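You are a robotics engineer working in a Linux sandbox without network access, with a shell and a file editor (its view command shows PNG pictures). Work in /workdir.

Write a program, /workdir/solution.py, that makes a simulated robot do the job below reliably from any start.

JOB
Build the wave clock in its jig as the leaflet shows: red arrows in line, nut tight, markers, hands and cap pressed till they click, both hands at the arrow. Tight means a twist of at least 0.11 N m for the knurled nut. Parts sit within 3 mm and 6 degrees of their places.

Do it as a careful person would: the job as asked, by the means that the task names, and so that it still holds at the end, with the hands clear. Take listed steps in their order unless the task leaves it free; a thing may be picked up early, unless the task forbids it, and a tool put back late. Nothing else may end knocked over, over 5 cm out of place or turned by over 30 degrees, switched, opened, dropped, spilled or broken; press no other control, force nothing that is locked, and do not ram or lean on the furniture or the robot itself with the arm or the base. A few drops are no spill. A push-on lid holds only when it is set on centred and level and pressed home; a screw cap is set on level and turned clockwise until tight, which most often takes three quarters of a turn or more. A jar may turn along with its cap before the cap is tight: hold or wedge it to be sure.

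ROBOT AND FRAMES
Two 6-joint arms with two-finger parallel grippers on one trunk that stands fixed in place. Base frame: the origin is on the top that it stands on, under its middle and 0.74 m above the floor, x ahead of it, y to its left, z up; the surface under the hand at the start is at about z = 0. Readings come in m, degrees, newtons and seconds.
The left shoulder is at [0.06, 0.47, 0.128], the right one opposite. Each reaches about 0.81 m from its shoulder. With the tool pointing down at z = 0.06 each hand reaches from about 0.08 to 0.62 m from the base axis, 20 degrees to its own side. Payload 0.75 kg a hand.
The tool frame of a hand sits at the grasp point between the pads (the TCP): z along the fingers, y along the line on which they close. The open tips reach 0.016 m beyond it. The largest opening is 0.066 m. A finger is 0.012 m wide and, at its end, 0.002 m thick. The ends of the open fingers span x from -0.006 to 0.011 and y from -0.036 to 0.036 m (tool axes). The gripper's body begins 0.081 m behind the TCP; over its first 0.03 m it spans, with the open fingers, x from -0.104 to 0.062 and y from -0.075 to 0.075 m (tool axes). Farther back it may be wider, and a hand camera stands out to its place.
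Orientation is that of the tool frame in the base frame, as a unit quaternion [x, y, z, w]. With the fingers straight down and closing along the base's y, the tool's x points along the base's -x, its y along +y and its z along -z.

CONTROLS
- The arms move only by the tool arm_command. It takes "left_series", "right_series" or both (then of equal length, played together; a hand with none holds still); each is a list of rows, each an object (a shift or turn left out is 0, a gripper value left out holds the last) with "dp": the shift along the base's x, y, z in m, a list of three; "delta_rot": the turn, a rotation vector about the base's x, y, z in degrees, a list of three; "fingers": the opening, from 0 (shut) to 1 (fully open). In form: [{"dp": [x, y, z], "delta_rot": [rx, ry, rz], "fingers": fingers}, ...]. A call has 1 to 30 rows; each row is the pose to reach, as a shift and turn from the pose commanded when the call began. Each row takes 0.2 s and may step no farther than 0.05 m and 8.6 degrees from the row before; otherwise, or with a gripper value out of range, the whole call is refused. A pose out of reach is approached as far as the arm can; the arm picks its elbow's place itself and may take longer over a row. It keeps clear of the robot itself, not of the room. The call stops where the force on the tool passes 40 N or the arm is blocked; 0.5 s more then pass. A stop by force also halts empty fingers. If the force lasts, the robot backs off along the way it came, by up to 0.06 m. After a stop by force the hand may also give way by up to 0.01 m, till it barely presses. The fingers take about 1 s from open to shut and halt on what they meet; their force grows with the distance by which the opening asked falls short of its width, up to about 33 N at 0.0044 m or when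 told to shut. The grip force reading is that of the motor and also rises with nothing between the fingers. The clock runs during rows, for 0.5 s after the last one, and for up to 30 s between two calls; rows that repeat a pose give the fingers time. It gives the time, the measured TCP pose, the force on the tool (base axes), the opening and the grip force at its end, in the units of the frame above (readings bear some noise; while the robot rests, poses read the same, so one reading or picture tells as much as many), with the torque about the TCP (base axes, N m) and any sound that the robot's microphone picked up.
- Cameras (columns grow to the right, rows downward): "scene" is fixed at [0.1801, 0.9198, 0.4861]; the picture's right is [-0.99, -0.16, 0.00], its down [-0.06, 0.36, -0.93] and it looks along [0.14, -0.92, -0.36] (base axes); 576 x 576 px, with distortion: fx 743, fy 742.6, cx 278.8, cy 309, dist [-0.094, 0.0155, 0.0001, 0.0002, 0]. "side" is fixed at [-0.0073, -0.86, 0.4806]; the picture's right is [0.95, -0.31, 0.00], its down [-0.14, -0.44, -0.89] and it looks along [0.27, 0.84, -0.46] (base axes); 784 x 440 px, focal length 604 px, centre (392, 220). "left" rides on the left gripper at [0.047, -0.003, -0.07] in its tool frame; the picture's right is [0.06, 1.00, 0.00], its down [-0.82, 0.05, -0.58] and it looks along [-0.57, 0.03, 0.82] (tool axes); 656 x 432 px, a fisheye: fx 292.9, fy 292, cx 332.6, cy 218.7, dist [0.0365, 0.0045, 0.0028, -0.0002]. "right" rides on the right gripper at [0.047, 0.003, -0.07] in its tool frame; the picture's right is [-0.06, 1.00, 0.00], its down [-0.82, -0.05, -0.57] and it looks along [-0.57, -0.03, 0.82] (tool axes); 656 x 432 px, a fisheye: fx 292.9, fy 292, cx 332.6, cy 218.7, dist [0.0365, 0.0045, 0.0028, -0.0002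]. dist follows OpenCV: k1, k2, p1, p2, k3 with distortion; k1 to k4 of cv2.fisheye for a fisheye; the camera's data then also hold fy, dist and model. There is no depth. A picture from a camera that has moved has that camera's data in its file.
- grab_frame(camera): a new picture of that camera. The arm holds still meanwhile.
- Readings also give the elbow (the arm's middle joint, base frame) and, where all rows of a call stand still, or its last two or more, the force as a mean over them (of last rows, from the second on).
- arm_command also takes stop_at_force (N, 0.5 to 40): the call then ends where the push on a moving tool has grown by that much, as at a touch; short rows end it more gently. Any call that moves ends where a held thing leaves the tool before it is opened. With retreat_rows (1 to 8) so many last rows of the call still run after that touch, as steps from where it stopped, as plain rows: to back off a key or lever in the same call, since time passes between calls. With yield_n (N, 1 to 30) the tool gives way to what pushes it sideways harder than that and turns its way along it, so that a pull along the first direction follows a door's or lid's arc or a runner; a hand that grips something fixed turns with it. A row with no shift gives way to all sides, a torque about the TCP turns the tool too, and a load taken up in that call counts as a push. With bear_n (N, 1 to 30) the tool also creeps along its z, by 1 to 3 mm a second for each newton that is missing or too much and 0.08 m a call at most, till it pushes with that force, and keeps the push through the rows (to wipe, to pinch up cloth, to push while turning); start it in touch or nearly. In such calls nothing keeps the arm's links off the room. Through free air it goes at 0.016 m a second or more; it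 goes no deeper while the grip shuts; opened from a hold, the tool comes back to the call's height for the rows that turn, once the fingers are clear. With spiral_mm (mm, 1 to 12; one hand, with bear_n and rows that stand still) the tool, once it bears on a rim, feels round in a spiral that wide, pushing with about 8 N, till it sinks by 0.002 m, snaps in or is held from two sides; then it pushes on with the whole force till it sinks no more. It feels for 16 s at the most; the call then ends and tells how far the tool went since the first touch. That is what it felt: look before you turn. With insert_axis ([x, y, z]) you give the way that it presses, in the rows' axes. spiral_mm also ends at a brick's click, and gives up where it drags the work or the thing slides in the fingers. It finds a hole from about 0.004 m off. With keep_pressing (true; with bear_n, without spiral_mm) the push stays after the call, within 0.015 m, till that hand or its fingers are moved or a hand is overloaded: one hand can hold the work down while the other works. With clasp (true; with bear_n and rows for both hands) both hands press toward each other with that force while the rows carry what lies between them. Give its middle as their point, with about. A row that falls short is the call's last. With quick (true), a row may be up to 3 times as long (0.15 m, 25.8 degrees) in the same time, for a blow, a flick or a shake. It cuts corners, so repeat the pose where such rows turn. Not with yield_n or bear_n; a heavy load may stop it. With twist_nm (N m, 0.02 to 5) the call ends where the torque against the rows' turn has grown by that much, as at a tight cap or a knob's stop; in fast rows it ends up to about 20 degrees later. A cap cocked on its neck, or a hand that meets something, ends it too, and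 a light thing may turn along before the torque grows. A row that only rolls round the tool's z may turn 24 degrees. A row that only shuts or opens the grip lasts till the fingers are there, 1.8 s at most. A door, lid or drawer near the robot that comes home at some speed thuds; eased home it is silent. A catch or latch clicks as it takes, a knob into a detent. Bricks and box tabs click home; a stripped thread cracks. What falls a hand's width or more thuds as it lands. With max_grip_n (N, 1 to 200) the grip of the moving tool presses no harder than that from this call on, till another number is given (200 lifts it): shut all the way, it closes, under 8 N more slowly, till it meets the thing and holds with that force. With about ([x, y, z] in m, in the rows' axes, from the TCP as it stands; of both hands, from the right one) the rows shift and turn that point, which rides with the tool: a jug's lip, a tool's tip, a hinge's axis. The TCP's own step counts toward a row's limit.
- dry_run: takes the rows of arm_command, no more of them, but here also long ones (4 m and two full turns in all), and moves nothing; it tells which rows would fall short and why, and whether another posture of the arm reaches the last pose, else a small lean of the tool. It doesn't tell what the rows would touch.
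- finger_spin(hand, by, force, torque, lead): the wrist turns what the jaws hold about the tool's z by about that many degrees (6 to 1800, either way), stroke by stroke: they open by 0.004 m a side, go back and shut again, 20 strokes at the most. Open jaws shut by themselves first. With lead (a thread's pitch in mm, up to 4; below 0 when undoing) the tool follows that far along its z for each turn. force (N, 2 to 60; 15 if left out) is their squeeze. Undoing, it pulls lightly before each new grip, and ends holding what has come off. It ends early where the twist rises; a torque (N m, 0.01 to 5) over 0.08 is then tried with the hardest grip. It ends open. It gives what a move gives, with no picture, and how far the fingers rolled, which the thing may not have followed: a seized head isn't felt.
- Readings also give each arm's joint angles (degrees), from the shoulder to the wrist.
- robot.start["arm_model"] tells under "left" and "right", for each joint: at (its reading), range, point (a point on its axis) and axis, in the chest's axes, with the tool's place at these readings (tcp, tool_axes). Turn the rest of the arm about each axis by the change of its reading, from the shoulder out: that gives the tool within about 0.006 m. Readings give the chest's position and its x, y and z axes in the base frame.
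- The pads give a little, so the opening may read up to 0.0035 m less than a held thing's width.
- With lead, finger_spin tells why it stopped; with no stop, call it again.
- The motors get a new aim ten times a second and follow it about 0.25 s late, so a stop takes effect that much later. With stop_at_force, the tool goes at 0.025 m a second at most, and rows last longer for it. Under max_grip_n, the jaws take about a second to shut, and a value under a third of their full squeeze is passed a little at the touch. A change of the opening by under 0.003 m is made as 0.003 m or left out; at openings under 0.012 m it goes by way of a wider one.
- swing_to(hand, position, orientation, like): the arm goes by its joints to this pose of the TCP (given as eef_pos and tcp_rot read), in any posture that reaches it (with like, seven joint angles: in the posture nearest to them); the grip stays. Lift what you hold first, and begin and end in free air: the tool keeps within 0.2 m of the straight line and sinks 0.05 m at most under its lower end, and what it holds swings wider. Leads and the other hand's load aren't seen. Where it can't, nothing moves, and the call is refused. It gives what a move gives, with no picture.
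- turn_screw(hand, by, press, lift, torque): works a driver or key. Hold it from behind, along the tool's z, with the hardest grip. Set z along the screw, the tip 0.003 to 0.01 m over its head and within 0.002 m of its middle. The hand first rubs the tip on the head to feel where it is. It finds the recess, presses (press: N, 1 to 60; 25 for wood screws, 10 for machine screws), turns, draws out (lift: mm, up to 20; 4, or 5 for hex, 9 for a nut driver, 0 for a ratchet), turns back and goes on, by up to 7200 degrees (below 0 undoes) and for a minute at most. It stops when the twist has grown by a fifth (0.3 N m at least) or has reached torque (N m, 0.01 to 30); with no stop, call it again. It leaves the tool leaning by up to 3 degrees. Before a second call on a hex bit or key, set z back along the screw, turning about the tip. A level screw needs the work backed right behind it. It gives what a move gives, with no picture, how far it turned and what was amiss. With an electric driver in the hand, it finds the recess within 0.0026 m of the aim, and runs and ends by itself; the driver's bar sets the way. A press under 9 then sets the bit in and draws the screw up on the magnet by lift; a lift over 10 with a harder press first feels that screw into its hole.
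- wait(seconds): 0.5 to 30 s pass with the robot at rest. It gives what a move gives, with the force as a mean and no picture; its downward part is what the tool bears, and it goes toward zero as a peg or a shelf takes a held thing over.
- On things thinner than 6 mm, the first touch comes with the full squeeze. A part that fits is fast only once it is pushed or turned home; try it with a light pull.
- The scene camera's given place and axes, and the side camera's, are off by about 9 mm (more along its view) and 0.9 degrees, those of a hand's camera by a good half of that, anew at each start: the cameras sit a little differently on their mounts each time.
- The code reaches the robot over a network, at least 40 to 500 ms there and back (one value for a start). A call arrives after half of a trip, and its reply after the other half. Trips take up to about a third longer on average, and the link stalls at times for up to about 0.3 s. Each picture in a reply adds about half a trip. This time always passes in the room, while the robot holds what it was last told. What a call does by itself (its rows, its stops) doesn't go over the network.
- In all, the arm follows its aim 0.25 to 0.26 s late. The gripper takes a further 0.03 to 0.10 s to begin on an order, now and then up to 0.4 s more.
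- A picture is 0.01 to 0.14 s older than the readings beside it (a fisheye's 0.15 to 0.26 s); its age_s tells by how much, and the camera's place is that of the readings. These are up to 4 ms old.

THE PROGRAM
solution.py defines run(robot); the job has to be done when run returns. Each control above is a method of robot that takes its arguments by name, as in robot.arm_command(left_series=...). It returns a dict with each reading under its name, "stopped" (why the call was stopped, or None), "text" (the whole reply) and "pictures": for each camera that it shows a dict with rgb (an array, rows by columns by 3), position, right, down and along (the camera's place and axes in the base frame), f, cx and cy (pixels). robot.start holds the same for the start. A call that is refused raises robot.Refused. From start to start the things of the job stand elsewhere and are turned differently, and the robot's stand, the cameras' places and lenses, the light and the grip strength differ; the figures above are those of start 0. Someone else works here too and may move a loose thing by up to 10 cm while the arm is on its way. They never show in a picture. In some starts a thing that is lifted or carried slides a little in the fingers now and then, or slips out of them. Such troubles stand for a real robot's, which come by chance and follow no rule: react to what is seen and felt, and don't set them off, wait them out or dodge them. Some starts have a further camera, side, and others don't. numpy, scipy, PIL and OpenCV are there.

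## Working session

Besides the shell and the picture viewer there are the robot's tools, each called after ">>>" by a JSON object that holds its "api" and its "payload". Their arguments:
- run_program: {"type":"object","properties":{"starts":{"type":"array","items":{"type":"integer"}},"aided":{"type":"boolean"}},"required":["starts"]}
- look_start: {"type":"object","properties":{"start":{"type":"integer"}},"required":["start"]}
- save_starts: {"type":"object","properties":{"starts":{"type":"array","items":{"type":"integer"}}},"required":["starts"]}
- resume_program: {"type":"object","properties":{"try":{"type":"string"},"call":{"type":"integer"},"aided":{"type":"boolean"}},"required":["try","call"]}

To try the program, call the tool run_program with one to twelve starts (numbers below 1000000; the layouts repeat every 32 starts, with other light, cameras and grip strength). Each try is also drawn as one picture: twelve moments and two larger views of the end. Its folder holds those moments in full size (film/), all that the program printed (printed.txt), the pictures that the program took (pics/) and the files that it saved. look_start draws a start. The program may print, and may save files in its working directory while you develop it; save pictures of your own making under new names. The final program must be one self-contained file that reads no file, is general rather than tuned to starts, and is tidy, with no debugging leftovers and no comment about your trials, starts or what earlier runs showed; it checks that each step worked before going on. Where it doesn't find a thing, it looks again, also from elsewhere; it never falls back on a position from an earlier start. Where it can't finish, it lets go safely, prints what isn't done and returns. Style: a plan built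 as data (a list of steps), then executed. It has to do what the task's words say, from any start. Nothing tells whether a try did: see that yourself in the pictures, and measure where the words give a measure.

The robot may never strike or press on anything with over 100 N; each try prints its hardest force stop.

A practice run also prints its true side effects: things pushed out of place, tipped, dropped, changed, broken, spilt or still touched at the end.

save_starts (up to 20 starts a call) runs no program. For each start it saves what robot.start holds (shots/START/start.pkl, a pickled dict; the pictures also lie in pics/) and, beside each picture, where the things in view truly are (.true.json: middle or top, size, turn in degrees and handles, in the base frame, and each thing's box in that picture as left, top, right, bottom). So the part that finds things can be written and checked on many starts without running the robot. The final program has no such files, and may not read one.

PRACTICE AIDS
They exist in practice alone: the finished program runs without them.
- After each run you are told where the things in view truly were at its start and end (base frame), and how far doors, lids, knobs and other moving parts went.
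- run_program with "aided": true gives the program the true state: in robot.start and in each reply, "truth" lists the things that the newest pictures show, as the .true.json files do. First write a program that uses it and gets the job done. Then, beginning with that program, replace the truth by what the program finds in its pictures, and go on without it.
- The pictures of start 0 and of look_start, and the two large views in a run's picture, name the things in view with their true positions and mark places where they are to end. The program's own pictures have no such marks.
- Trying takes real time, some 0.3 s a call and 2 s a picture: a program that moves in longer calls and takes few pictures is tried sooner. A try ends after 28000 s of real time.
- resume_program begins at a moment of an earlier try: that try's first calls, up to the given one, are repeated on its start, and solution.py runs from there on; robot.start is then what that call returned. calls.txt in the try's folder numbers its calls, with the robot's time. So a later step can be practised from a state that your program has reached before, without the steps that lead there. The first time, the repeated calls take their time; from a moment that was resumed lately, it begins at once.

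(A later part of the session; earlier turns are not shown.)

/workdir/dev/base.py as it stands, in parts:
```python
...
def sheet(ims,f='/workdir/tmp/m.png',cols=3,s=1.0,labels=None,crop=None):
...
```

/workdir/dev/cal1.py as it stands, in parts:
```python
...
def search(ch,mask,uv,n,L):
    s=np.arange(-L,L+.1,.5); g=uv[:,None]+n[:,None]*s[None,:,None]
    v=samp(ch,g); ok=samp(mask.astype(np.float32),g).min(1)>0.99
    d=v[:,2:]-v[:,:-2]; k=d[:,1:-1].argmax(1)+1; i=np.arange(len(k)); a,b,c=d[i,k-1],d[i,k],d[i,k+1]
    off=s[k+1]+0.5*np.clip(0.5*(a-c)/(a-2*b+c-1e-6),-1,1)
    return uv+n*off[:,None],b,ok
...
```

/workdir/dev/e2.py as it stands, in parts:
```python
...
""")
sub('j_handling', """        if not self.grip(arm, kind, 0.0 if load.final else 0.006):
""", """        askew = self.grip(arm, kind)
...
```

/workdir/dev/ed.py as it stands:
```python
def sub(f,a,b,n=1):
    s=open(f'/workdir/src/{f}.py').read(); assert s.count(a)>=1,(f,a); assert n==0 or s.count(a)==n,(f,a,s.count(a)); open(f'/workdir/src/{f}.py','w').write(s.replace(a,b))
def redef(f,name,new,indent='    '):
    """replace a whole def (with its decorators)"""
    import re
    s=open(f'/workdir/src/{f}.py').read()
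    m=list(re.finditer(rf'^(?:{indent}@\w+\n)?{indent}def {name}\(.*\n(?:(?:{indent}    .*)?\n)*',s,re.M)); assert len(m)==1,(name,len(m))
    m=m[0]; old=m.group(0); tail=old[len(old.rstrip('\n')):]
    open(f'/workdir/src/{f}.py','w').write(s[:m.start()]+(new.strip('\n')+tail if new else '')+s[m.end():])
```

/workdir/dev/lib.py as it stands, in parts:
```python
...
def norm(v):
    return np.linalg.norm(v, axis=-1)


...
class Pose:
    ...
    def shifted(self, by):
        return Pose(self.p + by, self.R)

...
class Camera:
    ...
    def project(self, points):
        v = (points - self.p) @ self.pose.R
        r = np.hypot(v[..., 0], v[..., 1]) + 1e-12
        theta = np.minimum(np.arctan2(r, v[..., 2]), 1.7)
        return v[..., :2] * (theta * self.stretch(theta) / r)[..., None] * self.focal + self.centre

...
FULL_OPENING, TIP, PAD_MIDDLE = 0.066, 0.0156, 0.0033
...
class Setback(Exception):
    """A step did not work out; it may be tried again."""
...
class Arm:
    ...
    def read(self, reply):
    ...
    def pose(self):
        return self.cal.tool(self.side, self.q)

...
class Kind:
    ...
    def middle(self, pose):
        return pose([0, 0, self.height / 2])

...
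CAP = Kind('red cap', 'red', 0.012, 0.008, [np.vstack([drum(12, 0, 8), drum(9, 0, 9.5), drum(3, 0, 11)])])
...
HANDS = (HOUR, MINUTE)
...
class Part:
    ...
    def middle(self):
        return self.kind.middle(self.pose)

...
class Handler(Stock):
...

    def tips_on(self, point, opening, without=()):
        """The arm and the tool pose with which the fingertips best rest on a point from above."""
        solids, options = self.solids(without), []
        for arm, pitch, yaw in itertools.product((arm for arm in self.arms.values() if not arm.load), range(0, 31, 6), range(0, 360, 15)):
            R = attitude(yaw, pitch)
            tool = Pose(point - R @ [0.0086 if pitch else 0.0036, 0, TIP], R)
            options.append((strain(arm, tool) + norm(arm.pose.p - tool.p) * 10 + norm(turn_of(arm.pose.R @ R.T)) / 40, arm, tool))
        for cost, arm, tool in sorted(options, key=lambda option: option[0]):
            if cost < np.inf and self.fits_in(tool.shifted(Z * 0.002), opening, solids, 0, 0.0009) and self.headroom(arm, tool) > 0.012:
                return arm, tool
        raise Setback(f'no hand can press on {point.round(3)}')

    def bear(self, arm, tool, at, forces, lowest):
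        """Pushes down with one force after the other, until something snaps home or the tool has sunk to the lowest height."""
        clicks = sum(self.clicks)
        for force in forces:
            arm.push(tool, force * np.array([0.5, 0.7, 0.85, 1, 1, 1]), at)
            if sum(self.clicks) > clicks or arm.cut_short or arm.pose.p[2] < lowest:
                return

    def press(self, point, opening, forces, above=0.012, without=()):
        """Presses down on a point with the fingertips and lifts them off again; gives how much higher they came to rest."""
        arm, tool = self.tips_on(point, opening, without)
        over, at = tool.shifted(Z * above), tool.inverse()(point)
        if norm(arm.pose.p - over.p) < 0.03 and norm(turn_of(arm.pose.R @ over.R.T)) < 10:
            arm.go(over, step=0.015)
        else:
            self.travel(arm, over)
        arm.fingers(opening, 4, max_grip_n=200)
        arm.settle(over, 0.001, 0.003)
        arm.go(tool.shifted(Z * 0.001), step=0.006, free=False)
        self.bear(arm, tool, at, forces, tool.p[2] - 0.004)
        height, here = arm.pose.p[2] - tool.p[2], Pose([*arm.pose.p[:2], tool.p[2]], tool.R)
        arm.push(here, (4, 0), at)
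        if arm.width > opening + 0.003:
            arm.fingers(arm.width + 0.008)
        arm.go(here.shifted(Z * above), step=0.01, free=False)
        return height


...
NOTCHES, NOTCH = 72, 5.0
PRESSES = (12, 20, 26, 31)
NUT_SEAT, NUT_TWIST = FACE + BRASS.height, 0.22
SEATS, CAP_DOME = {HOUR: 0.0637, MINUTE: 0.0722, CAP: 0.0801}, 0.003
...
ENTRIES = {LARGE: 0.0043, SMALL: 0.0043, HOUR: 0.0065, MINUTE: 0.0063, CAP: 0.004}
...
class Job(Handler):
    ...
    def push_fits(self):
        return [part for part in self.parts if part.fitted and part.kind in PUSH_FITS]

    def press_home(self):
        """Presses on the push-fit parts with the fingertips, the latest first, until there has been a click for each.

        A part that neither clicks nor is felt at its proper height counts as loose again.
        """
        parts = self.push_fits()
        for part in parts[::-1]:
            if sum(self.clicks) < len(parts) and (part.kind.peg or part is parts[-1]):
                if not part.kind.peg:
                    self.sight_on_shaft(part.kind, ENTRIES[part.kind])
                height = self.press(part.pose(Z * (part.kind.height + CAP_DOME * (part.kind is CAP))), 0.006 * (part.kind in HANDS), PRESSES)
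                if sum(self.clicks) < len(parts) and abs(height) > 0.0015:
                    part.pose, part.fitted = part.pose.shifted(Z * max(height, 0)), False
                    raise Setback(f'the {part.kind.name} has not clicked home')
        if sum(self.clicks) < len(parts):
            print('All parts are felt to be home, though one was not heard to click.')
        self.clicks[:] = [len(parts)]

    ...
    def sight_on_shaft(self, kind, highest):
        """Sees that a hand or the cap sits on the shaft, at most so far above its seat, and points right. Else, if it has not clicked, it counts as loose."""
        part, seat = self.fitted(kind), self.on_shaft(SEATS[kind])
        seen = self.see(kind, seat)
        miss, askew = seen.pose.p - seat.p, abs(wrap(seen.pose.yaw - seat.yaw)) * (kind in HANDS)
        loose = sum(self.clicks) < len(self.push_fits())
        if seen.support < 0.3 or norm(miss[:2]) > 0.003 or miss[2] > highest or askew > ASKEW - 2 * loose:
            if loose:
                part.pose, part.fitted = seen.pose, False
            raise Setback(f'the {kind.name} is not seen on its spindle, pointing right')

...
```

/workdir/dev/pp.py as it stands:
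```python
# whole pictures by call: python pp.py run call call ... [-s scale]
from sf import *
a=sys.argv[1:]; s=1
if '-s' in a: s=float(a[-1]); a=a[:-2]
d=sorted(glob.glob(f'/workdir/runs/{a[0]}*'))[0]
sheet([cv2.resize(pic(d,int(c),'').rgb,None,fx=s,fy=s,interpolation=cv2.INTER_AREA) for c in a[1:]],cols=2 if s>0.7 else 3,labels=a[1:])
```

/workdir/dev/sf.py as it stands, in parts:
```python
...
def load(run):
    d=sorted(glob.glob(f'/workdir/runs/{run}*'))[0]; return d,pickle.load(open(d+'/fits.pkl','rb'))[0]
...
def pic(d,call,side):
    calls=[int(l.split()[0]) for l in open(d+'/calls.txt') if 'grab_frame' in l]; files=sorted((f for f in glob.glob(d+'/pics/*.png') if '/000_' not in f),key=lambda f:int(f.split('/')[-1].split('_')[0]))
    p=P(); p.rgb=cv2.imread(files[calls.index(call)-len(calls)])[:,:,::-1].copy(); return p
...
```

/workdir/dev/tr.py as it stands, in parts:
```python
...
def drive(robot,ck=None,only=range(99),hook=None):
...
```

```bash
cd /workdir; python3 - <<'E'
import glob,re
for f in sorted(glob.glob('/workdir/runs/0[45]*/log.txt')):
    run=f.split('/')[-2]; L=open(f).read()
    if 'STEP 27' not in L or int(run[:3])<42: continue
    row=[run]
    for st in (25,26,27):
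        s=L.split(f'STEP {st} ')[1].split('STEP')[0].splitlines()
        arm=[re.search(r'(left|right) gripyaw',l).group(1)[0] for l in s if 'to dial' in l and 'gripyaw' in l]
        sn=[s[i+1] for i,l in enumerate(s[:-1]) if 'snap' in l]
        t=''
        for l in sn:
            m=re.search(r'(push\d+|peck|rub|spiral)( at)? .*F \[\s*([-\d.]+)\s+([-\d.]+)\s+([-\d.]+)',l)
            t+=(f'{m.group(1)}{"T" if m.group(2) else ""}/{float(m.group(5)):.0f}' if m else '?')
        z=[re.search(r'd \[[-\d.]+, [-\d.]+, ([-\d.]+)\]',l).group(1) for l in s if ' see ' in l]
        row.append(f'{"".join(arm)} {t:13s} z{z[-1] if z else "-":5s}')
    m=re.search(r'check_clock minute hand d \[[-\d.]+, [-\d.]+, ([-\d.]+)\]',L); row.append(m.group(1) if m else '')
    print(' | '.join(row))
E
```

```text
042_start32 | l push12/13     z-0.0  | l push12/14     z0.4   | r push20/16     z0.5   | 0.4
042_start33 | l push12/9      z0.2   | l push12/8      z0.5   | r push20/16     z0.5   | 1.1
042_start43 | l push12/12     z0.4   | l push12/12     z0.8   | r push26T/25    z0.1   | 0.5
042_start50 | l push12/12     z1.1   | l push12/14     z0.9   | r push20/20     z0.1   | -0.0
042_start57 | r push20/18     z0.3   | l push12/11     z0.4   | r push20/16     z0.6   | 0.3
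042_start58 | l push12/14     z-0.2  | l push12/15     z0.1   | r push20/21     z0.1   | 0.8
042_start59 | r push12/14     z0.1   | r push12/14     z0.4   | r push12/15     z0.5   | 0.6
042_start67 | ll push12/13     z0.0   | l push20/19     z-0.3  | l push20/20     z0.4   | 0.5
042_start77 | l push12/12     z1.0   | l push12/15     z-0.0  | r push20/17     z-0.1  | -0.0
042_start93 | r rub/-2        z0.5   | r push20T/18    z0.3   | l push20/20     z0.0   | 0.8
045_start130 | l push20/19     z0.6   | l push12/15     z-0.2  | r push12/12     z0.1   | 0.6
045_start132 | r push12/11     z0.1   | r push12T/10    z-0.1  | r push20/17     z0.3   | 0.9
045_start134 | l push12/15     z-0.2  | l push12/11     z0.8   | r push0T/3      z0.5   | 0.6
045_start138 | r push12/14     z0.8   | r push20/18     z0.5   | r push20/22     z0.7   | 0.5
045_start140 | l push12/9      z-0.1  | l push20/21     z0.1   | r push20/20     z0.4   | 0.2
045_start144 | l push12/12     z-0.2  | l push12/13     z0.3   | r push20/16     z0.3   | 0.4
045_start147 | l push12/14     z0.6   | l push20/18     z1.0   | r push26T/24    z0.3   | 0.6
045_start150 | l push12/12     z0.1   | l push12/14     z-0.1  | r push20/18     z0.3   | 0.2
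045_start151 | r push12/14     z0.1   | r push20T/16    z0.3   | r push20/19     z0.5   | 0.7
045_start152 | r push12/8      z0.3   | r push20T/18    z0.1   | r push20/23     z-0.1  | 0.3
045_start155 | r push12/7      z0.2   | r push20/17     z0.4   | r push20/20     z0.2   | 1.0
053_start173 | l push12/11     z0.1   | l push12/11     z0.5   | r push26T/28    z0.3   | 0.4
053_start178 | l push12/11     z0.4   | l push12/10     z0.1   | r push12/12     z0.5   | 0.4
053_start208 | l push20/18     z0.6   | l push20/20     z0.7   | r push20/18     z-0.0  | 0.7
053_start211 | l push12/10     z-0.1  | l push12/8      z0.7   | r push20T/22    z0.6   | 0.4
053_start222 | r push12/9      z0.6   | r push20/18     z0.7   | r push26T/22    z0.6   | 0.3
053_start241 | r push12/7      z0.2   | r push12/6      z0.5   | r push20/15     z0.5   | 0.6
053_start242 | l push12/10     z0.8   | l push12/16     z0.3   | r push20/20     z0.8   | 0.9
053_start269 | l push12/13     z-0.1  | l push20/20     z0.1   | r push26/26     z-0.0  | 0.4
053_start276 | l push12/11     z0.3   | l push12/11     z0.5   | r push20/17     z0.4   | 0.8
056_start300 | l push12/14     z0.6   | l push20/21     z-0.3  | r push20/17     z-0.1  | 0.2
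056_start301 | l push12/10     z0.2   | l push20/18     z0.7   | r push20/20     z0.2   | 0.5
056_start302 | l push12/12     z0.3   | l push12/14     z0.7   | l push20/16     z0.3   | 1.0
056_start303 | l push12/15     z0.2   | l push20/21     z0.1   | r push26/27     z0.1   | 0.5
056_start304 | l push12/16     z0.8   | l push12/14     z0.5   | r push20/21     z0.3   | 0.4
056_start305 | r push12/9      z0.4   | r push12/8      z-0.1  | r push26/21     z0.3   | 0.1
056_start306 | l push12/16     z-0.2  | l push12/12     z0.2   | rr push26/24     z0.3   | 0.9
056_start307 | l push12/12     z0.8   | l push12/13     z0.2   | r push26/25     z0.2   | 0.3
056_start308 | l push12/14     z0.0   | l push12/9      z0.2   | r push20/18     z0.1   | 0.5
056_start309 | l push12/12     z0.1   | l push12/12     z0.1   | r push20/19     z0.6   | 0.5
056_start310 | l push12/8      z-0.1  | l push12/6      z0.4   | r push26/24     z0.4   | 0.7
056_start311 | r push12/9      z-0.3  | r push12/5      z0.5   | r               z1.6   | 1.1
```

```bash
cd /workdir/dev; rm -f ../tmp/m.png; cat > /tmp/t7.py <<'E'
import sys; sys.path.insert(0,'/workdir/dev')
from sf import *
ims=[];lab=[]
for run,calls in (('056_start311',(852,983)),('056_start309',(943,)),('056_start308',(896,))):
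  d,F=load(run)
  for call in calls:
    n,w,what,f,V=[x for x in F if x[0]==call and x[1]=='see'][0]
    for c,side,cam,width in V:
        p=pic(d,c,side); u=cam.project(f.pose([[0,0,-0.003]]))[0]
        im=cv2.getRectSubPix(p.rgb,(75,75),(float(u[0]),float(u[1]))); im=cv2.resize(((im/255.)**0.5*255).astype(np.uint8),None,fx=4,fy=4,interpolation=cv2.INTER_CUBIC)
        ims.append(im); lab.append(f'{run[9:]} {c}')
sheet(ims,cols=4,labels=lab)
E
python3 /tmp/t7.py && echo ok
```

```text
ok
```

View /workdir/tmp/m.png

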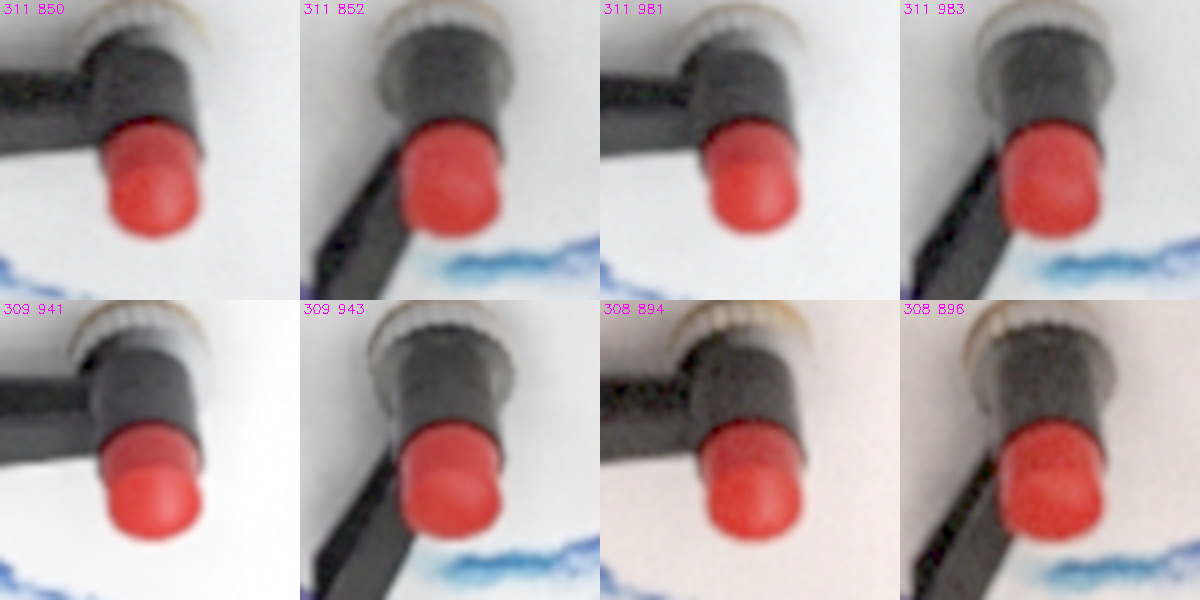

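```bash
cd /workdir; grep -n "class Part" -A22 src/h_bench.py | head -40; python3 - <<'E'
import sys; sys.path.insert(0,'dev')
from ed import *
sub('j_handling','''    def tips_on(self, point, opening, without=()):
        """The arm and the tool pose with which the fingertips best rest on a point from above."""''','''    def tips_on(self, point, opening, without, domed):
        """The arm and the tool pose with which the fingertips best rest on a point from above. On a dome they rest with their middle."""''',1)
sub('j_handling',"[0.0086 if pitch else 0.0036, 0, TIP]","[0.0086 if pitch and not domed else 0.0036, 0, TIP]",1)
sub('j_handling','''until something snaps home or the tool has sunk to the lowest height."""''','''until something snaps home, the tool has sunk to the lowest height or the arm can do no more."""''',1)
sub('j_handling',"arm.cut_short or arm.pose.p[2] < lowest:","arm.cut_short or arm.pose.p[2] < lowest or norm(arm.force) > 36:",1)
sub('j_handling',"def press(self, point, opening, forces, above=0.012, without=()):","def press(self, point, opening, forces, above=0.012, without=(), domed=False):",1)
sub('j_handling',"self.tips_on(point, opening, without)","self.tips_on(point, opening, without, domed)",1)
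sub('k_job',"PRESSES = (12, 20, 26, 31)","PRESSES = (12, 20, 26, 31, 35, 39, 43)",1)
redef('k_job','press_home','''    def press_part(self, part, wanted):
        """Presses on a push-fit part with the fingertips. If clicks are still missing and it is not at its proper height, it counts as loose again."""
        kind = part.kind
        if not kind.peg:
            self.sight_on_shaft(kind, ENTRIES[kind])
        height = self.press(part.pose(Z * (kind.height + CAP_DOME * (kind is CAP))), 0.006 * (kind in HANDS), PRESSES, domed=kind is CAP)
        if sum(self.clicks) < wanted and not kind.peg:
            self.sight_on_shaft(kind, 0.0011)
        elif sum(self.clicks) < wanted and abs(height) > 0.0015:
            part.pose, part.fitted = part.pose.shifted(Z * max(height, 0)), False
            raise Setback(f'the {kind.name} has not clicked home')

    def press_home(self):
        """Presses on the push-fit parts, the latest first, until there has been a click for each."""
        parts = self.push_fits()
        for part in parts[::-1]:
            if sum(self.clicks) < len(parts) and (part.kind.peg or part is parts[-1]):
                self.press_part(part, len(parts))
        if sum(self.clicks) < len(parts):
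            print('All parts are found to be home, though one was not heard to click.')
        self.clicks[:] = [len(parts)]
''')
sub('k_job',"is not seen on its spindle, pointing right","is not seen to sit right on its spindle",1)
E
sh build.sh; grep -n "def press_part" -B3 -A28 dev/lib.py; cat > solution.py <<'E'
import sys; sys.path.insert(0,'/workdir/dev')
import tr
def run(robot):
    tr.drive(robot,'/workdir/runs/056_start311/ck_26.pkl',only=range(27,29))
E
```

```text
20:class Part:
21-    """A part on the bench or in the clock."""
22-    kind: Kind
23-    pose: Pose
24-    fitted: bool = False
25-
26-    @property
27-    def middle(self):
28-        return self.kind.middle(self.pose)
29-
30-    def solids(self):
31-        """Its body, then what stands out from it."""
32-        if self.kind is MOVEMENT:
33-            return [Solid(self.pose, 0.056, 0.056, 0.016), Solid(self.pose, 0.008, None, 0.032), Solid(self.pose, 0.005, None, 0.0415),
34-                    Solid(self.pose, 0.003, None, 0.0545), Solid(self.pose @ level([0.039, 0, 0]), 0.022, 0.018, 0.002)]
35-        solids = [Solid(self.pose, self.kind.width, None, self.kind.height)]
36-        if self.kind in HANDS:
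37-            length, breadth = self.kind.solids[1].max(0)[:2]
38-            solids += [Solid(self.pose @ level([length / 2 + 0.008, 0, 0]), length - 0.016, 2 * breadth, 0.0015), Solid(self.pose @ level([0.008, 0, 0]), 0.016, 0.008, 0.0015)]
39-        return solids
40-
41-
42-class Bench:
2251-    def push_fits(self):
2252-        return [part for part in self.parts if part.fitted and part.kind in PUSH_FITS]
2253-
2254:    def press_part(self, part, wanted):
2255-        """Presses on a push-fit part with the fingertips. If clicks are still missing and it is not at its proper height, it counts as loose again."""
2256-        kind = part.kind
2257-        if not kind.peg:
2258-            self.sight_on_shaft(kind, ENTRIES[kind])
2259-        height = self.press(part.pose(Z * (kind.height + CAP_DOME * (kind is CAP))), 0.006 * (kind in HANDS), PRESSES, domed=kind is CAP)
2260-        if sum(self.clicks) < wanted and not kind.peg:
2261-            self.sight_on_shaft(kind, 0.0011)
2262-        elif sum(self.clicks) < wanted and abs(height) > 0.0015:
2263-            part.pose, part.fitted = part.pose.shifted(Z * max(height, 0)), False
2264-            raise Setback(f'the {kind.name} has not clicked home')
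2265-
2266-    def press_home(self):
2267-        """Presses on the push-fit parts, the latest first, until there has been a click for each."""
2268-        parts = self.push_fits()
2269-        for part in parts[::-1]:
2270-            if sum(self.clicks) < len(parts) and (part.kind.peg or part is parts[-1]):
2271-                self.press_part(part, len(parts))
2272-        if sum(self.clicks) < len(parts):
2273-            print('All parts are found to be home, though one was not heard to click.')
2274-        self.clicks[:] = [len(parts)]
2275-
2276-    def vacant(self, kind, seat):
2277-        return not any(part.fitted and part.kind is kind and norm(part.pose.p - seat.p) < 0.01 for part in self.parts)
2278-
2279-    def fit_markers(self, hours):
2280-        """Sees to it that there is a marker clicked in at each of these hours."""
2281-        for hour in hours:
2282-            kind, seat = SMALL if hour % 3 else LARGE, level(dial_hole(hour))
```

```bash
cd /workdir; show(){ awk -F'#' -v a=$2 -v b=$3 '{split($2,x," "); if (x[1]>=a && x[1]<=b) print}' runs/056_start$1/log.txt | cut -c1-200 | grep -v "plan_move.*\(NONE\|BALL\)"; echo; }; show 300 228 272; show 311 228 256; show 302 168 196 | head -40; show 306 356 366; show 310 672 690
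```

```text
#228   fit sight_dial dial_shape d [0.8, 0.9, 0.5] [-0.  -0.1 -0. ] sup 0.93/333 -> [308.2, 98.8, 55.5] yaw-1.3 tilt0.1
#228   fit sight_dial dial_shape d [0.0, -0.0, -0.0] [0. 0. 0.] sup 0.93/333 -> [308.2, 98.8, 55.5] yaw-1.3 tilt0.1
#228 DONE 8 clock 550.6
#228 STEP 9 brass washer on the shaft
#232   fit refit board_shape d [0.1, 0.0, -0.1] [ 0. -0.  0.] sup 0.90/142 -> [399.8, -189.5, -0.1] yaw-90.3 tilt0.0
#232   examine brass washer 0.86 [375.0, -159.4, 16.0] yaw-0.0 tilt0.1 d [-0.1, -0.2, -0.1]
#232   examine small marker 0.50 [321.5, -150.4, 5.9] yaw0.0 tilt0.0 d [-0.1, -0.3, -0.1]
#232   plan_move brass washer [375.0, -159.4, 16.0] yaw-0.0 tilt0.1 right gripyaw  lean 20/20 depth 4.5 to dial [308.2, 98.8, 61.0] yaw59.4 tilt0.0 q [ 50.  17. 110. -18.  40.  52.] [67. 45. 52. -2. 6
#234   fit take brass washer d [0.6, 0.2, -0.0] [-0.  0. -0.] sup 0.81/62 -> [375.7, -159.2, 16.0] yaw-0.0 tilt0.1
#238   take w 0.0177 cpu0.2
#240   fit measure_load brass washer d [0.2, 0.1, 1.3] [ 0.   1.6 -0. ] sup 1.00/44 -> [0.2, 0.1, 1.3]
#240   fit refit dial_shape d [-0.1, 0.1, 0.6] [-0. -0.  0.] sup 0.86/77 -> [308.1, 98.8, 55.6] yaw-1.3 tilt0.0
#249 PRINT Setback: the brass washer does not go over the shaft.
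#249 RECOVER
#252   fit measure_load brass washer d [0.2, -0.1, 2.6] [-0.   4.4  0. ] sup 0.71/32 -> [0.2, -0.1, 2.6]
#252   fit refit dial_shape d [0.1, -0.2, 0.8] [-0.  -0.   0.1] sup 0.89/79 -> [308.2, 98.6, 55.8] yaw-1.2 tilt0.0
#261 PRINT Setback: the brass washer does not go over the shaft.
#261 RECOVER
#271   let_go [377.8, -157.9, 20.7] yaw15.3 tilt5.5 miss [69.4, -254.9, -40.1]

#229   fit take brass washer d [0.0, 0.1, -0.0] [-0.  0.  0.] sup 0.88/69 -> [407.5, -204.5, 16.2] yaw-0.0 tilt0.0
#232   take w 0.0177 cpu0.1
#234   fit measure_load brass washer d [0.2, -0.0, -0.2] [-0.   1.4  0. ] sup 1.00/47 -> [0.2, -0.0, -0.2]
#234   fit refit dial_shape d [-0.1, 0.1, 0.6] [ 0.  -0.   0.1] sup 0.94/88 -> [349.7, 48.3, 55.6] yaw-1.5 tilt0.0
#243 PRINT Setback: the brass washer does not go over the shaft.
#243 RECOVER
#246   fit measure_load brass washer d [0.1, 0.1, 4.1] [ 0.   1.1 -0. ] sup 0.77/36 -> [0.1, 0.1, 4.1]
#246   fit refit dial_shape d [-0.1, -0.4, 0.4] [-0. -0.  0.] sup 0.90/85 -> [349.6, 48.0, 55.4] yaw-1.4 tilt0.0
#253   let_go [350.2, 49.2, 64.3] yaw59.6 tilt0.9 miss [0.6, 1.2, 3.3]
#256 DONE 9 clock 663.0
#256 STEP 10 brass washer down

#171   examine small marker 0.67 [305.4, 71.0, 11.8] yaw0.0 tilt0.0 d [-0.1, 1.3, -0.0]
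#171   plan_move small marker [305.4, 71.0, 11.8] yaw0.0 tilt0.0 left gripyaw  lean 25/25 depth 2.5 to rack [255.8, -129.6, 13.5] yaw-74.6 tilt0.0 q [ 69.  25.  99. -30.  51.  86.] [72. 45. 61.  2. 48
#174   fit take small marker d [0.3, -2.7, 0.0] [-0. -0. -0.] sup 0.05/4 -> [305.7, 68.2, 11.8] yaw0.0 tilt0.0
#179   NOTE left stopped in row 4 (left hand): the force on the tool passed its limit at 40 N (the readings are from after the stop); the commanded pose is now the measured one ['stopped in row 4 (lef
#179 PRINT Setback: the left arm was stopped: stopped in row 4 (left hand): the force on the tool passed its limit at 40 N (the readings are from after the stop); the commanded pose is now the measure
#179 RECOVER
#187   examine small marker 0.76 [240.3, -34.4, 5.9] yaw-0.0 tilt0.0 d [-0.2, 0.2, 0.2]
#187   examine small marker 0.59 [305.4, 69.8, 11.8] yaw-0.0 tilt0.0 d [-0.0, -1.2, -0.0]
#192   examine small marker 0.64 [305.6, 70.8, 11.7] yaw0.0 tilt0.1 d [0.2, 1.1, -0.1]
#192   plan_move small marker [305.6, 70.8, 11.7] yaw0.0 tilt0.1 left gripyaw  lean 20/20 depth 1.5 to rack [255.8, -129.6, 13.5] yaw-74.6 tilt0.0 q [ 66.  25.  97. -22.  52.  79.] [72. 49. 53.  2. 58
#194   fit take small marker d [-0.3, -1.0, 0.0] [ 0.  0. -0.] sup 0.10/7 -> [305.3, 69.9, 11.7] yaw0.0 tilt0.1

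#357   examine large marker 0.52 [101.0, -18.5, 6.2] yaw93.8 tilt44.0 d [0.3, -4.7, -3.8]
#357   plan_move large marker [101.0, -18.5, 6.2] yaw93.8 tilt44.0 right gripyaw  lean 16/16 depth 1.5 to table [115.0, 71.5, 6.5] yaw90.0 tilt44.0 q [ 86.  20. 105.   1.  38. -11.] [85. 34. 80. -1. 4
#357   plan_move large marker [101.0, -18.5, 6.2] yaw93.8 tilt44.0 right gripyaw  lean 16/16 depth 1.5 to table [115.0, 71.5, 6.5] yaw90.0 tilt44.0 q [ 86.  20. 105.   1.  38. -11.] [85. 34. 80. -1. 4
#359   fit take large marker d [-0.4, 0.4, 0.0] [ 0.  -0.  -0.1] sup 0.63/52 -> [100.6, -18.1, 6.2] yaw93.7 tilt44.0
#362   NOTE right None ["right hand out of reach, approached as far as the arm can: row 1 (row 1: the arm would meet the robot's body; short by 0.003 m and 0.0 degrees)"] at [100.7, -15.3, 25.3] w 0.0
#362 PRINT Setback: the right arm was stopped: out of reach.
#362 RECOVER

#672   fit take small marker d [-0.6, 0.4, -0.0] [-0. -0.  0.] sup 0.88/59 -> [326.7, -158.5, 12.0] yaw0.0 tilt0.0
#680   take w 0.0114 cpu0.3
#680 PRINT Setback: the left arm has no clear way to [0.295 0.187 0.094].
#680 RECOVER
#681 PRINT Setback: the left arm has no clear way to [0.295 0.187 0.094].
#681 RECOVER
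#682   fit measure_load small marker d [0.1, 0.1, 0.3] [ 0.  -0.3  0. ] sup 0.74/25 -> [0.1, 0.1, 0.3]
#684   fit measure_load small marker d [0.1, 0.0, -0.0] [-0.  -0.6  0. ] sup 0.70/23 -> [0.1, 0.0, -0.0]
#686   let_go [115.1, -75.1, 6.6] yaw-120.0 tilt0.2 miss [0.2, -0.1, 0.3]
```

>>> {"api": "resume_program", "payload": {"try": "056_start311", "call": 813}}

```text
start 311: the program ran to its end; ended at 2720 s after 289 calls; force stops 2, the hardest at 41 N; side effects: none; picture: runs/057_start311/film.png
truly, at the start (base frame, m): clock movement middle [0.111, -0.291, 0.027], turned -138.0 degrees; poured clock dial middle [0.309, 0.303, 0.043], turned -113.0 degrees; rubber washer middle [0.409, -0.142, 0.018], turned -90.0 degrees; brass washer middle [0.409, -0.202, 0.017], turned -90.0 degrees; knurled nut middle [0.409, -0.262, 0.019], turned -90.0 degrees; large hour marker middle [0.198, -0.069, 0.008], turned 51.0 degrees; large hour marker middle [0.144, -0.134, 0.008], turned -27.0 degrees; large hour marker middle [0.098, -0.086, 0.008], turned 129.0 degrees; large hour marker middle [0.271, -0.332, 0.008], turned -61.0 degrees; small hour marker middle [0.292, -0.13, 0.014], turned -90.0 degrees; small hour marker middle [0.292, -0.17, 0.014], turned -90.0 degrees; small hour marker middle [0.292, -0.21, 0.014], turned -90.0 degrees; small hour marker middle [0.224, -0.227, 0.008], turned 86.0 degrees; small hour marker middle [0.427, 0.023, 0.014], turned -88.0 degrees; small hour marker middle [0.267, -0.06, 0.008], turned 169.0 degrees; small hour marker middle [0.332, -0.21, 0.014], turned -90.0 degrees
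truly, at the end (base frame, m): clock movement middle [0.36, 0.051, 0.057], turned -90.0 degrees; poured clock dial middle [0.349, 0.051, 0.052], turned -90.0 degrees; rubber washer middle [0.35, 0.05, 0.048], turned -52.0 degrees; brass washer middle [0.349, 0.051, 0.056], turned -51.0 degrees; knurled nut middle [0.349, 0.051, 0.059], turned -61.0 degrees; large hour marker middle [0.445, 0.051, 0.057], turned 80.0 degrees; large hour marker middle [0.35, -0.045, 0.057], turned -42.0 degrees; large hour marker middle [0.253, 0.05, 0.057], turned 162.0 degrees; large hour marker middle [0.349, 0.147, 0.057], turned 16.0 degrees; small hour marker middle [0.398, -0.032, 0.057], turned -90.0 degrees; small hour marker middle [0.266, 0.002, 0.057], turned -60.0 degrees; small hour marker middle [0.266, 0.098, 0.057], turned -28.0 degrees; small hour marker middle [0.432, 0.099, 0.057], turned 147.0 degrees; small hour marker middle [0.302, -0.033, 0.057], turned -163.0 degrees; small hour marker middle [0.433, 0.003, 0.057], turned 154.0 degrees; small hour marker middle [0.301, 0.133, 0.057], turned -15.0 degrees
#859 Setback: the red cap is not seen to sit right on its spindle.
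#906 Setback: the red cap is not seen to sit right on its spindle.
#956 Setback: the red cap is not seen to sit right on its spindle.
#1002 Setback: the red cap is not seen to sit right on its spindle.
#1055 Setback: the red cap is not seen to sit right on its spindle.
#1100 Setback: the red cap is not seen to sit right on its spindle.
gave up at 27 red cap clicked on
```

```bash
cd /workdir; grep -v "plan_move.*\(NONE\|BALL\)" runs/057_start311/log.txt | cut -c1-165 | head -40; grep "^#179   NOTE" runs/056_start302/log.txt | sed 's/.*\] at/at/'; cd dev; rm -f ../tmp/m.png; python3 pp.py 056_start302 169 171 174 185 187 194 -s 0.6 && echo ok
```

```text
#813 STEP 27 red cap clicked on
#817   examine red cap 0.97 [550.5, -324.9, 0.2] yaw-0.0 tilt0.0 d [-0.1, 0.0, 0.1]
#817   plan_move red cap [550.5, -324.9, 0.2] yaw-0.0 tilt0.0 right gripyaw  lean 15/15 depth 1.5 to dial [349.0, 46.9, 80.1] yaw60.0 tilt0.0 q [16. 29. 91.  3. 43. 
#819   fit take red cap d [0.1, -0.1, 0.0] [ 0.  0. -0.] sup 0.98/53 -> [550.6, -325.0, 0.2] yaw-0.0 tilt0.0
#825   take w 0.0108 cpu0.1
#827   fit measure_load red cap d [0.2, -0.1, 0.1] [0.  0.4 0. ] sup 1.00/25 -> [0.2, -0.1, 0.1]
#827   fit refit dial_shape d [-0.1, -0.2, 0.2] [-0.   0.   0.1] sup 0.76/75 -> [348.9, 46.8, 55.2] yaw0.0 tilt0.0
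#834     peck [0.2, 0.5, 2.3] [ 0.3 -0.2 -0. ] F [-2.2 -3.9 -2.1] w 0.0108
#835     push12 [0.0, 0.5, 1.3] [ 0.1 -0.1  0. ] F [ 0.6  2.3 10.4] w 0.0108
#836     push20 [0.0, 0.1, 0.4] [ 0.  -0.2  0. ] F [ 5.9 11.6 19.6] w 0.0108
#837     push26 [-0.6, -0.8, -2.4] [-0.3  0.   0. ] F [ 3.2  6.1 24.2] w 0.0108
#838     push3 [-0.5, -0.9, -2.0] [ 0.1 -0.1  0.1] F [5.6 8.7 6.9] w 0.0108
#839   fit measure_load red cap d [0.3, 0.0, 4.7] [ 0.   0.3 -0. ] sup 0.92/23 -> [0.3, 0.0, 4.7]
#839   let_go [348.6, 46.1, 82.8] yaw60.2 tilt0.2 miss [-0.3, -0.6, 2.7]
#846   fit refit dial_shape d [0.7, -0.0, 0.3] [ 0.  0. -0.] sup 0.81/218 -> [349.6, 46.7, 55.3] yaw-0.0 tilt0.0
#846   see red cap d [0.7, -0.1, 1.7] [349.6, 46.6, 81.8] yaw-0.0 tilt0.1 sup 0.95/82 dial [349.6, 46.7, 55.0] yaw-0.0 tilt0.0 jig yaw -0.0 cpu0.3
#850     push12 at [348.9, 46.6, 92.9] F [-3.1 -3.   8.9]
#851     push20 at [348.7, 46.0, 92.3] F [ 2.6  5.  20.4]
#852     push26 at [348.6, 46.0, 92.1] F [ 4.2  8.  26.5]
#853     push31 at [348.5, 45.8, 92.0] F [ 5.9 11.9 33.5]
#854     push0 at [348.4, 45.1, 93.0] F [-1.6 -2.9 -0.1]
#855   press height 0.8 cpu0.2
#859   fit refit dial_shape d [0.1, 0.3, 0.2] [ 0. -0.  0.] sup 0.81/220 -> [349.7, 47.0, 55.2] yaw0.0 tilt0.0
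#859   see red cap d [0.1, 0.5, 1.4] [349.7, 47.2, 81.5] yaw-0.0 tilt0.1 sup 0.95/81 dial [349.7, 47.0, 55.0] yaw0.0 tilt0.0 jig yaw -0.0 cpu0.3
#859 PRINT Setback: the red cap is not seen to sit right on its spindle.
#859 RECOVER
#863   examine red cap 0.91 [349.7, 47.1, 81.6] yaw-0.0 tilt0.1 d [0.1, -0.1, 0.1]
#863   plan_move red cap [349.7, 47.1, 81.6] yaw-0.0 tilt0.1 left gripyaw  lean 5/5 depth 2.5 to dial [349.7, 47.0, 80.1] yaw-45.0 tilt0.0 q [55. 30. 71.  0. 75.  7.
#866   fit take red cap d [0.1, 0.7, 0.0] [0. 0. 0.] sup 1.00/58 -> [349.9, 47.8, 81.6] yaw-0.0 tilt0.1
#870   take w 0.011 cpu0.3
#872   fit measure_load red cap d [-0.2, 0.0, 0.8] [-0.   0.1 -0. ] sup 0.96/27 -> [-0.2, 0.0, 0.8]
#872   fit refit dial_shape d [0.2, 0.9, 0.3] [-0. -0. -0.] sup 0.62/41 -> [349.9, 47.8, 55.3] yaw-0.0 tilt0.0
#879     peck [0.2, -0.2, 2.1] [-0.  -0.2 -0. ] F [ 2.7 -4.4  6.2] w 0.011
#880     push12 [0.2, -0.2, 2.0] [-0.  -0.3 -0. ] F [-2.4  4.3 10. ] w 0.011
#881     push20 [0.2, -0.1, 1.7] [ 0.  -0.3 -0.1] F [-1.1  1.9 18.6] w 0.011
#882     push26 [-0.6, 0.6, -1.0] [ 0.3 -0.1 -0.1] F [ 3.8 -5.1 26.6] w 0.011
#883     push3 [-0.5, 0.5, -0.7] [ 0.2 -0.1 -0. ] F [ 1.1 -0.7  4. ] w 0.011
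#884   fit measure_load red cap d [0.1, -0.0, 3.2] [ 0. -0. -0.] sup 1.00/31 -> [0.1, -0.0, 3.2]
#884   let_go [349.4, 48.2, 82.6] yaw-45.1 tilt0.2 miss [-0.5, 0.4, 2.5]
#892   fit refit dial_shape d [-0.1, -0.9, 0.1] [ 0. -0. -0.] sup 0.80/218 -> [349.8, 46.9, 55.1] yaw-0.0 tilt0.0
at [303.1, 70.0, 43.9] w 0.0263Traceback (most recent call last):
  File "/workdir/dev/pp.py", line 6, in <module>
    sheet([cv2.resize(pic(d,int(c),'').rgb,None,fx=s,fy=s,interpolation=cv2.INTER_AREA) for c in a[1:]],cols=2 if s>0.7 else 3,labels=a[1:])
                      ~~~^^^^^^^^^^^^^
  File "/workdir/dev/sf.py", line 9, in pic
    p=P(); p.rgb=cv2.imread(files[calls.index(call)-len(calls)])[:,:,::-1].copy(); return p
                                  ~~~~~~~~~~~^^^^^^
ValueError: 185 is not in list
```

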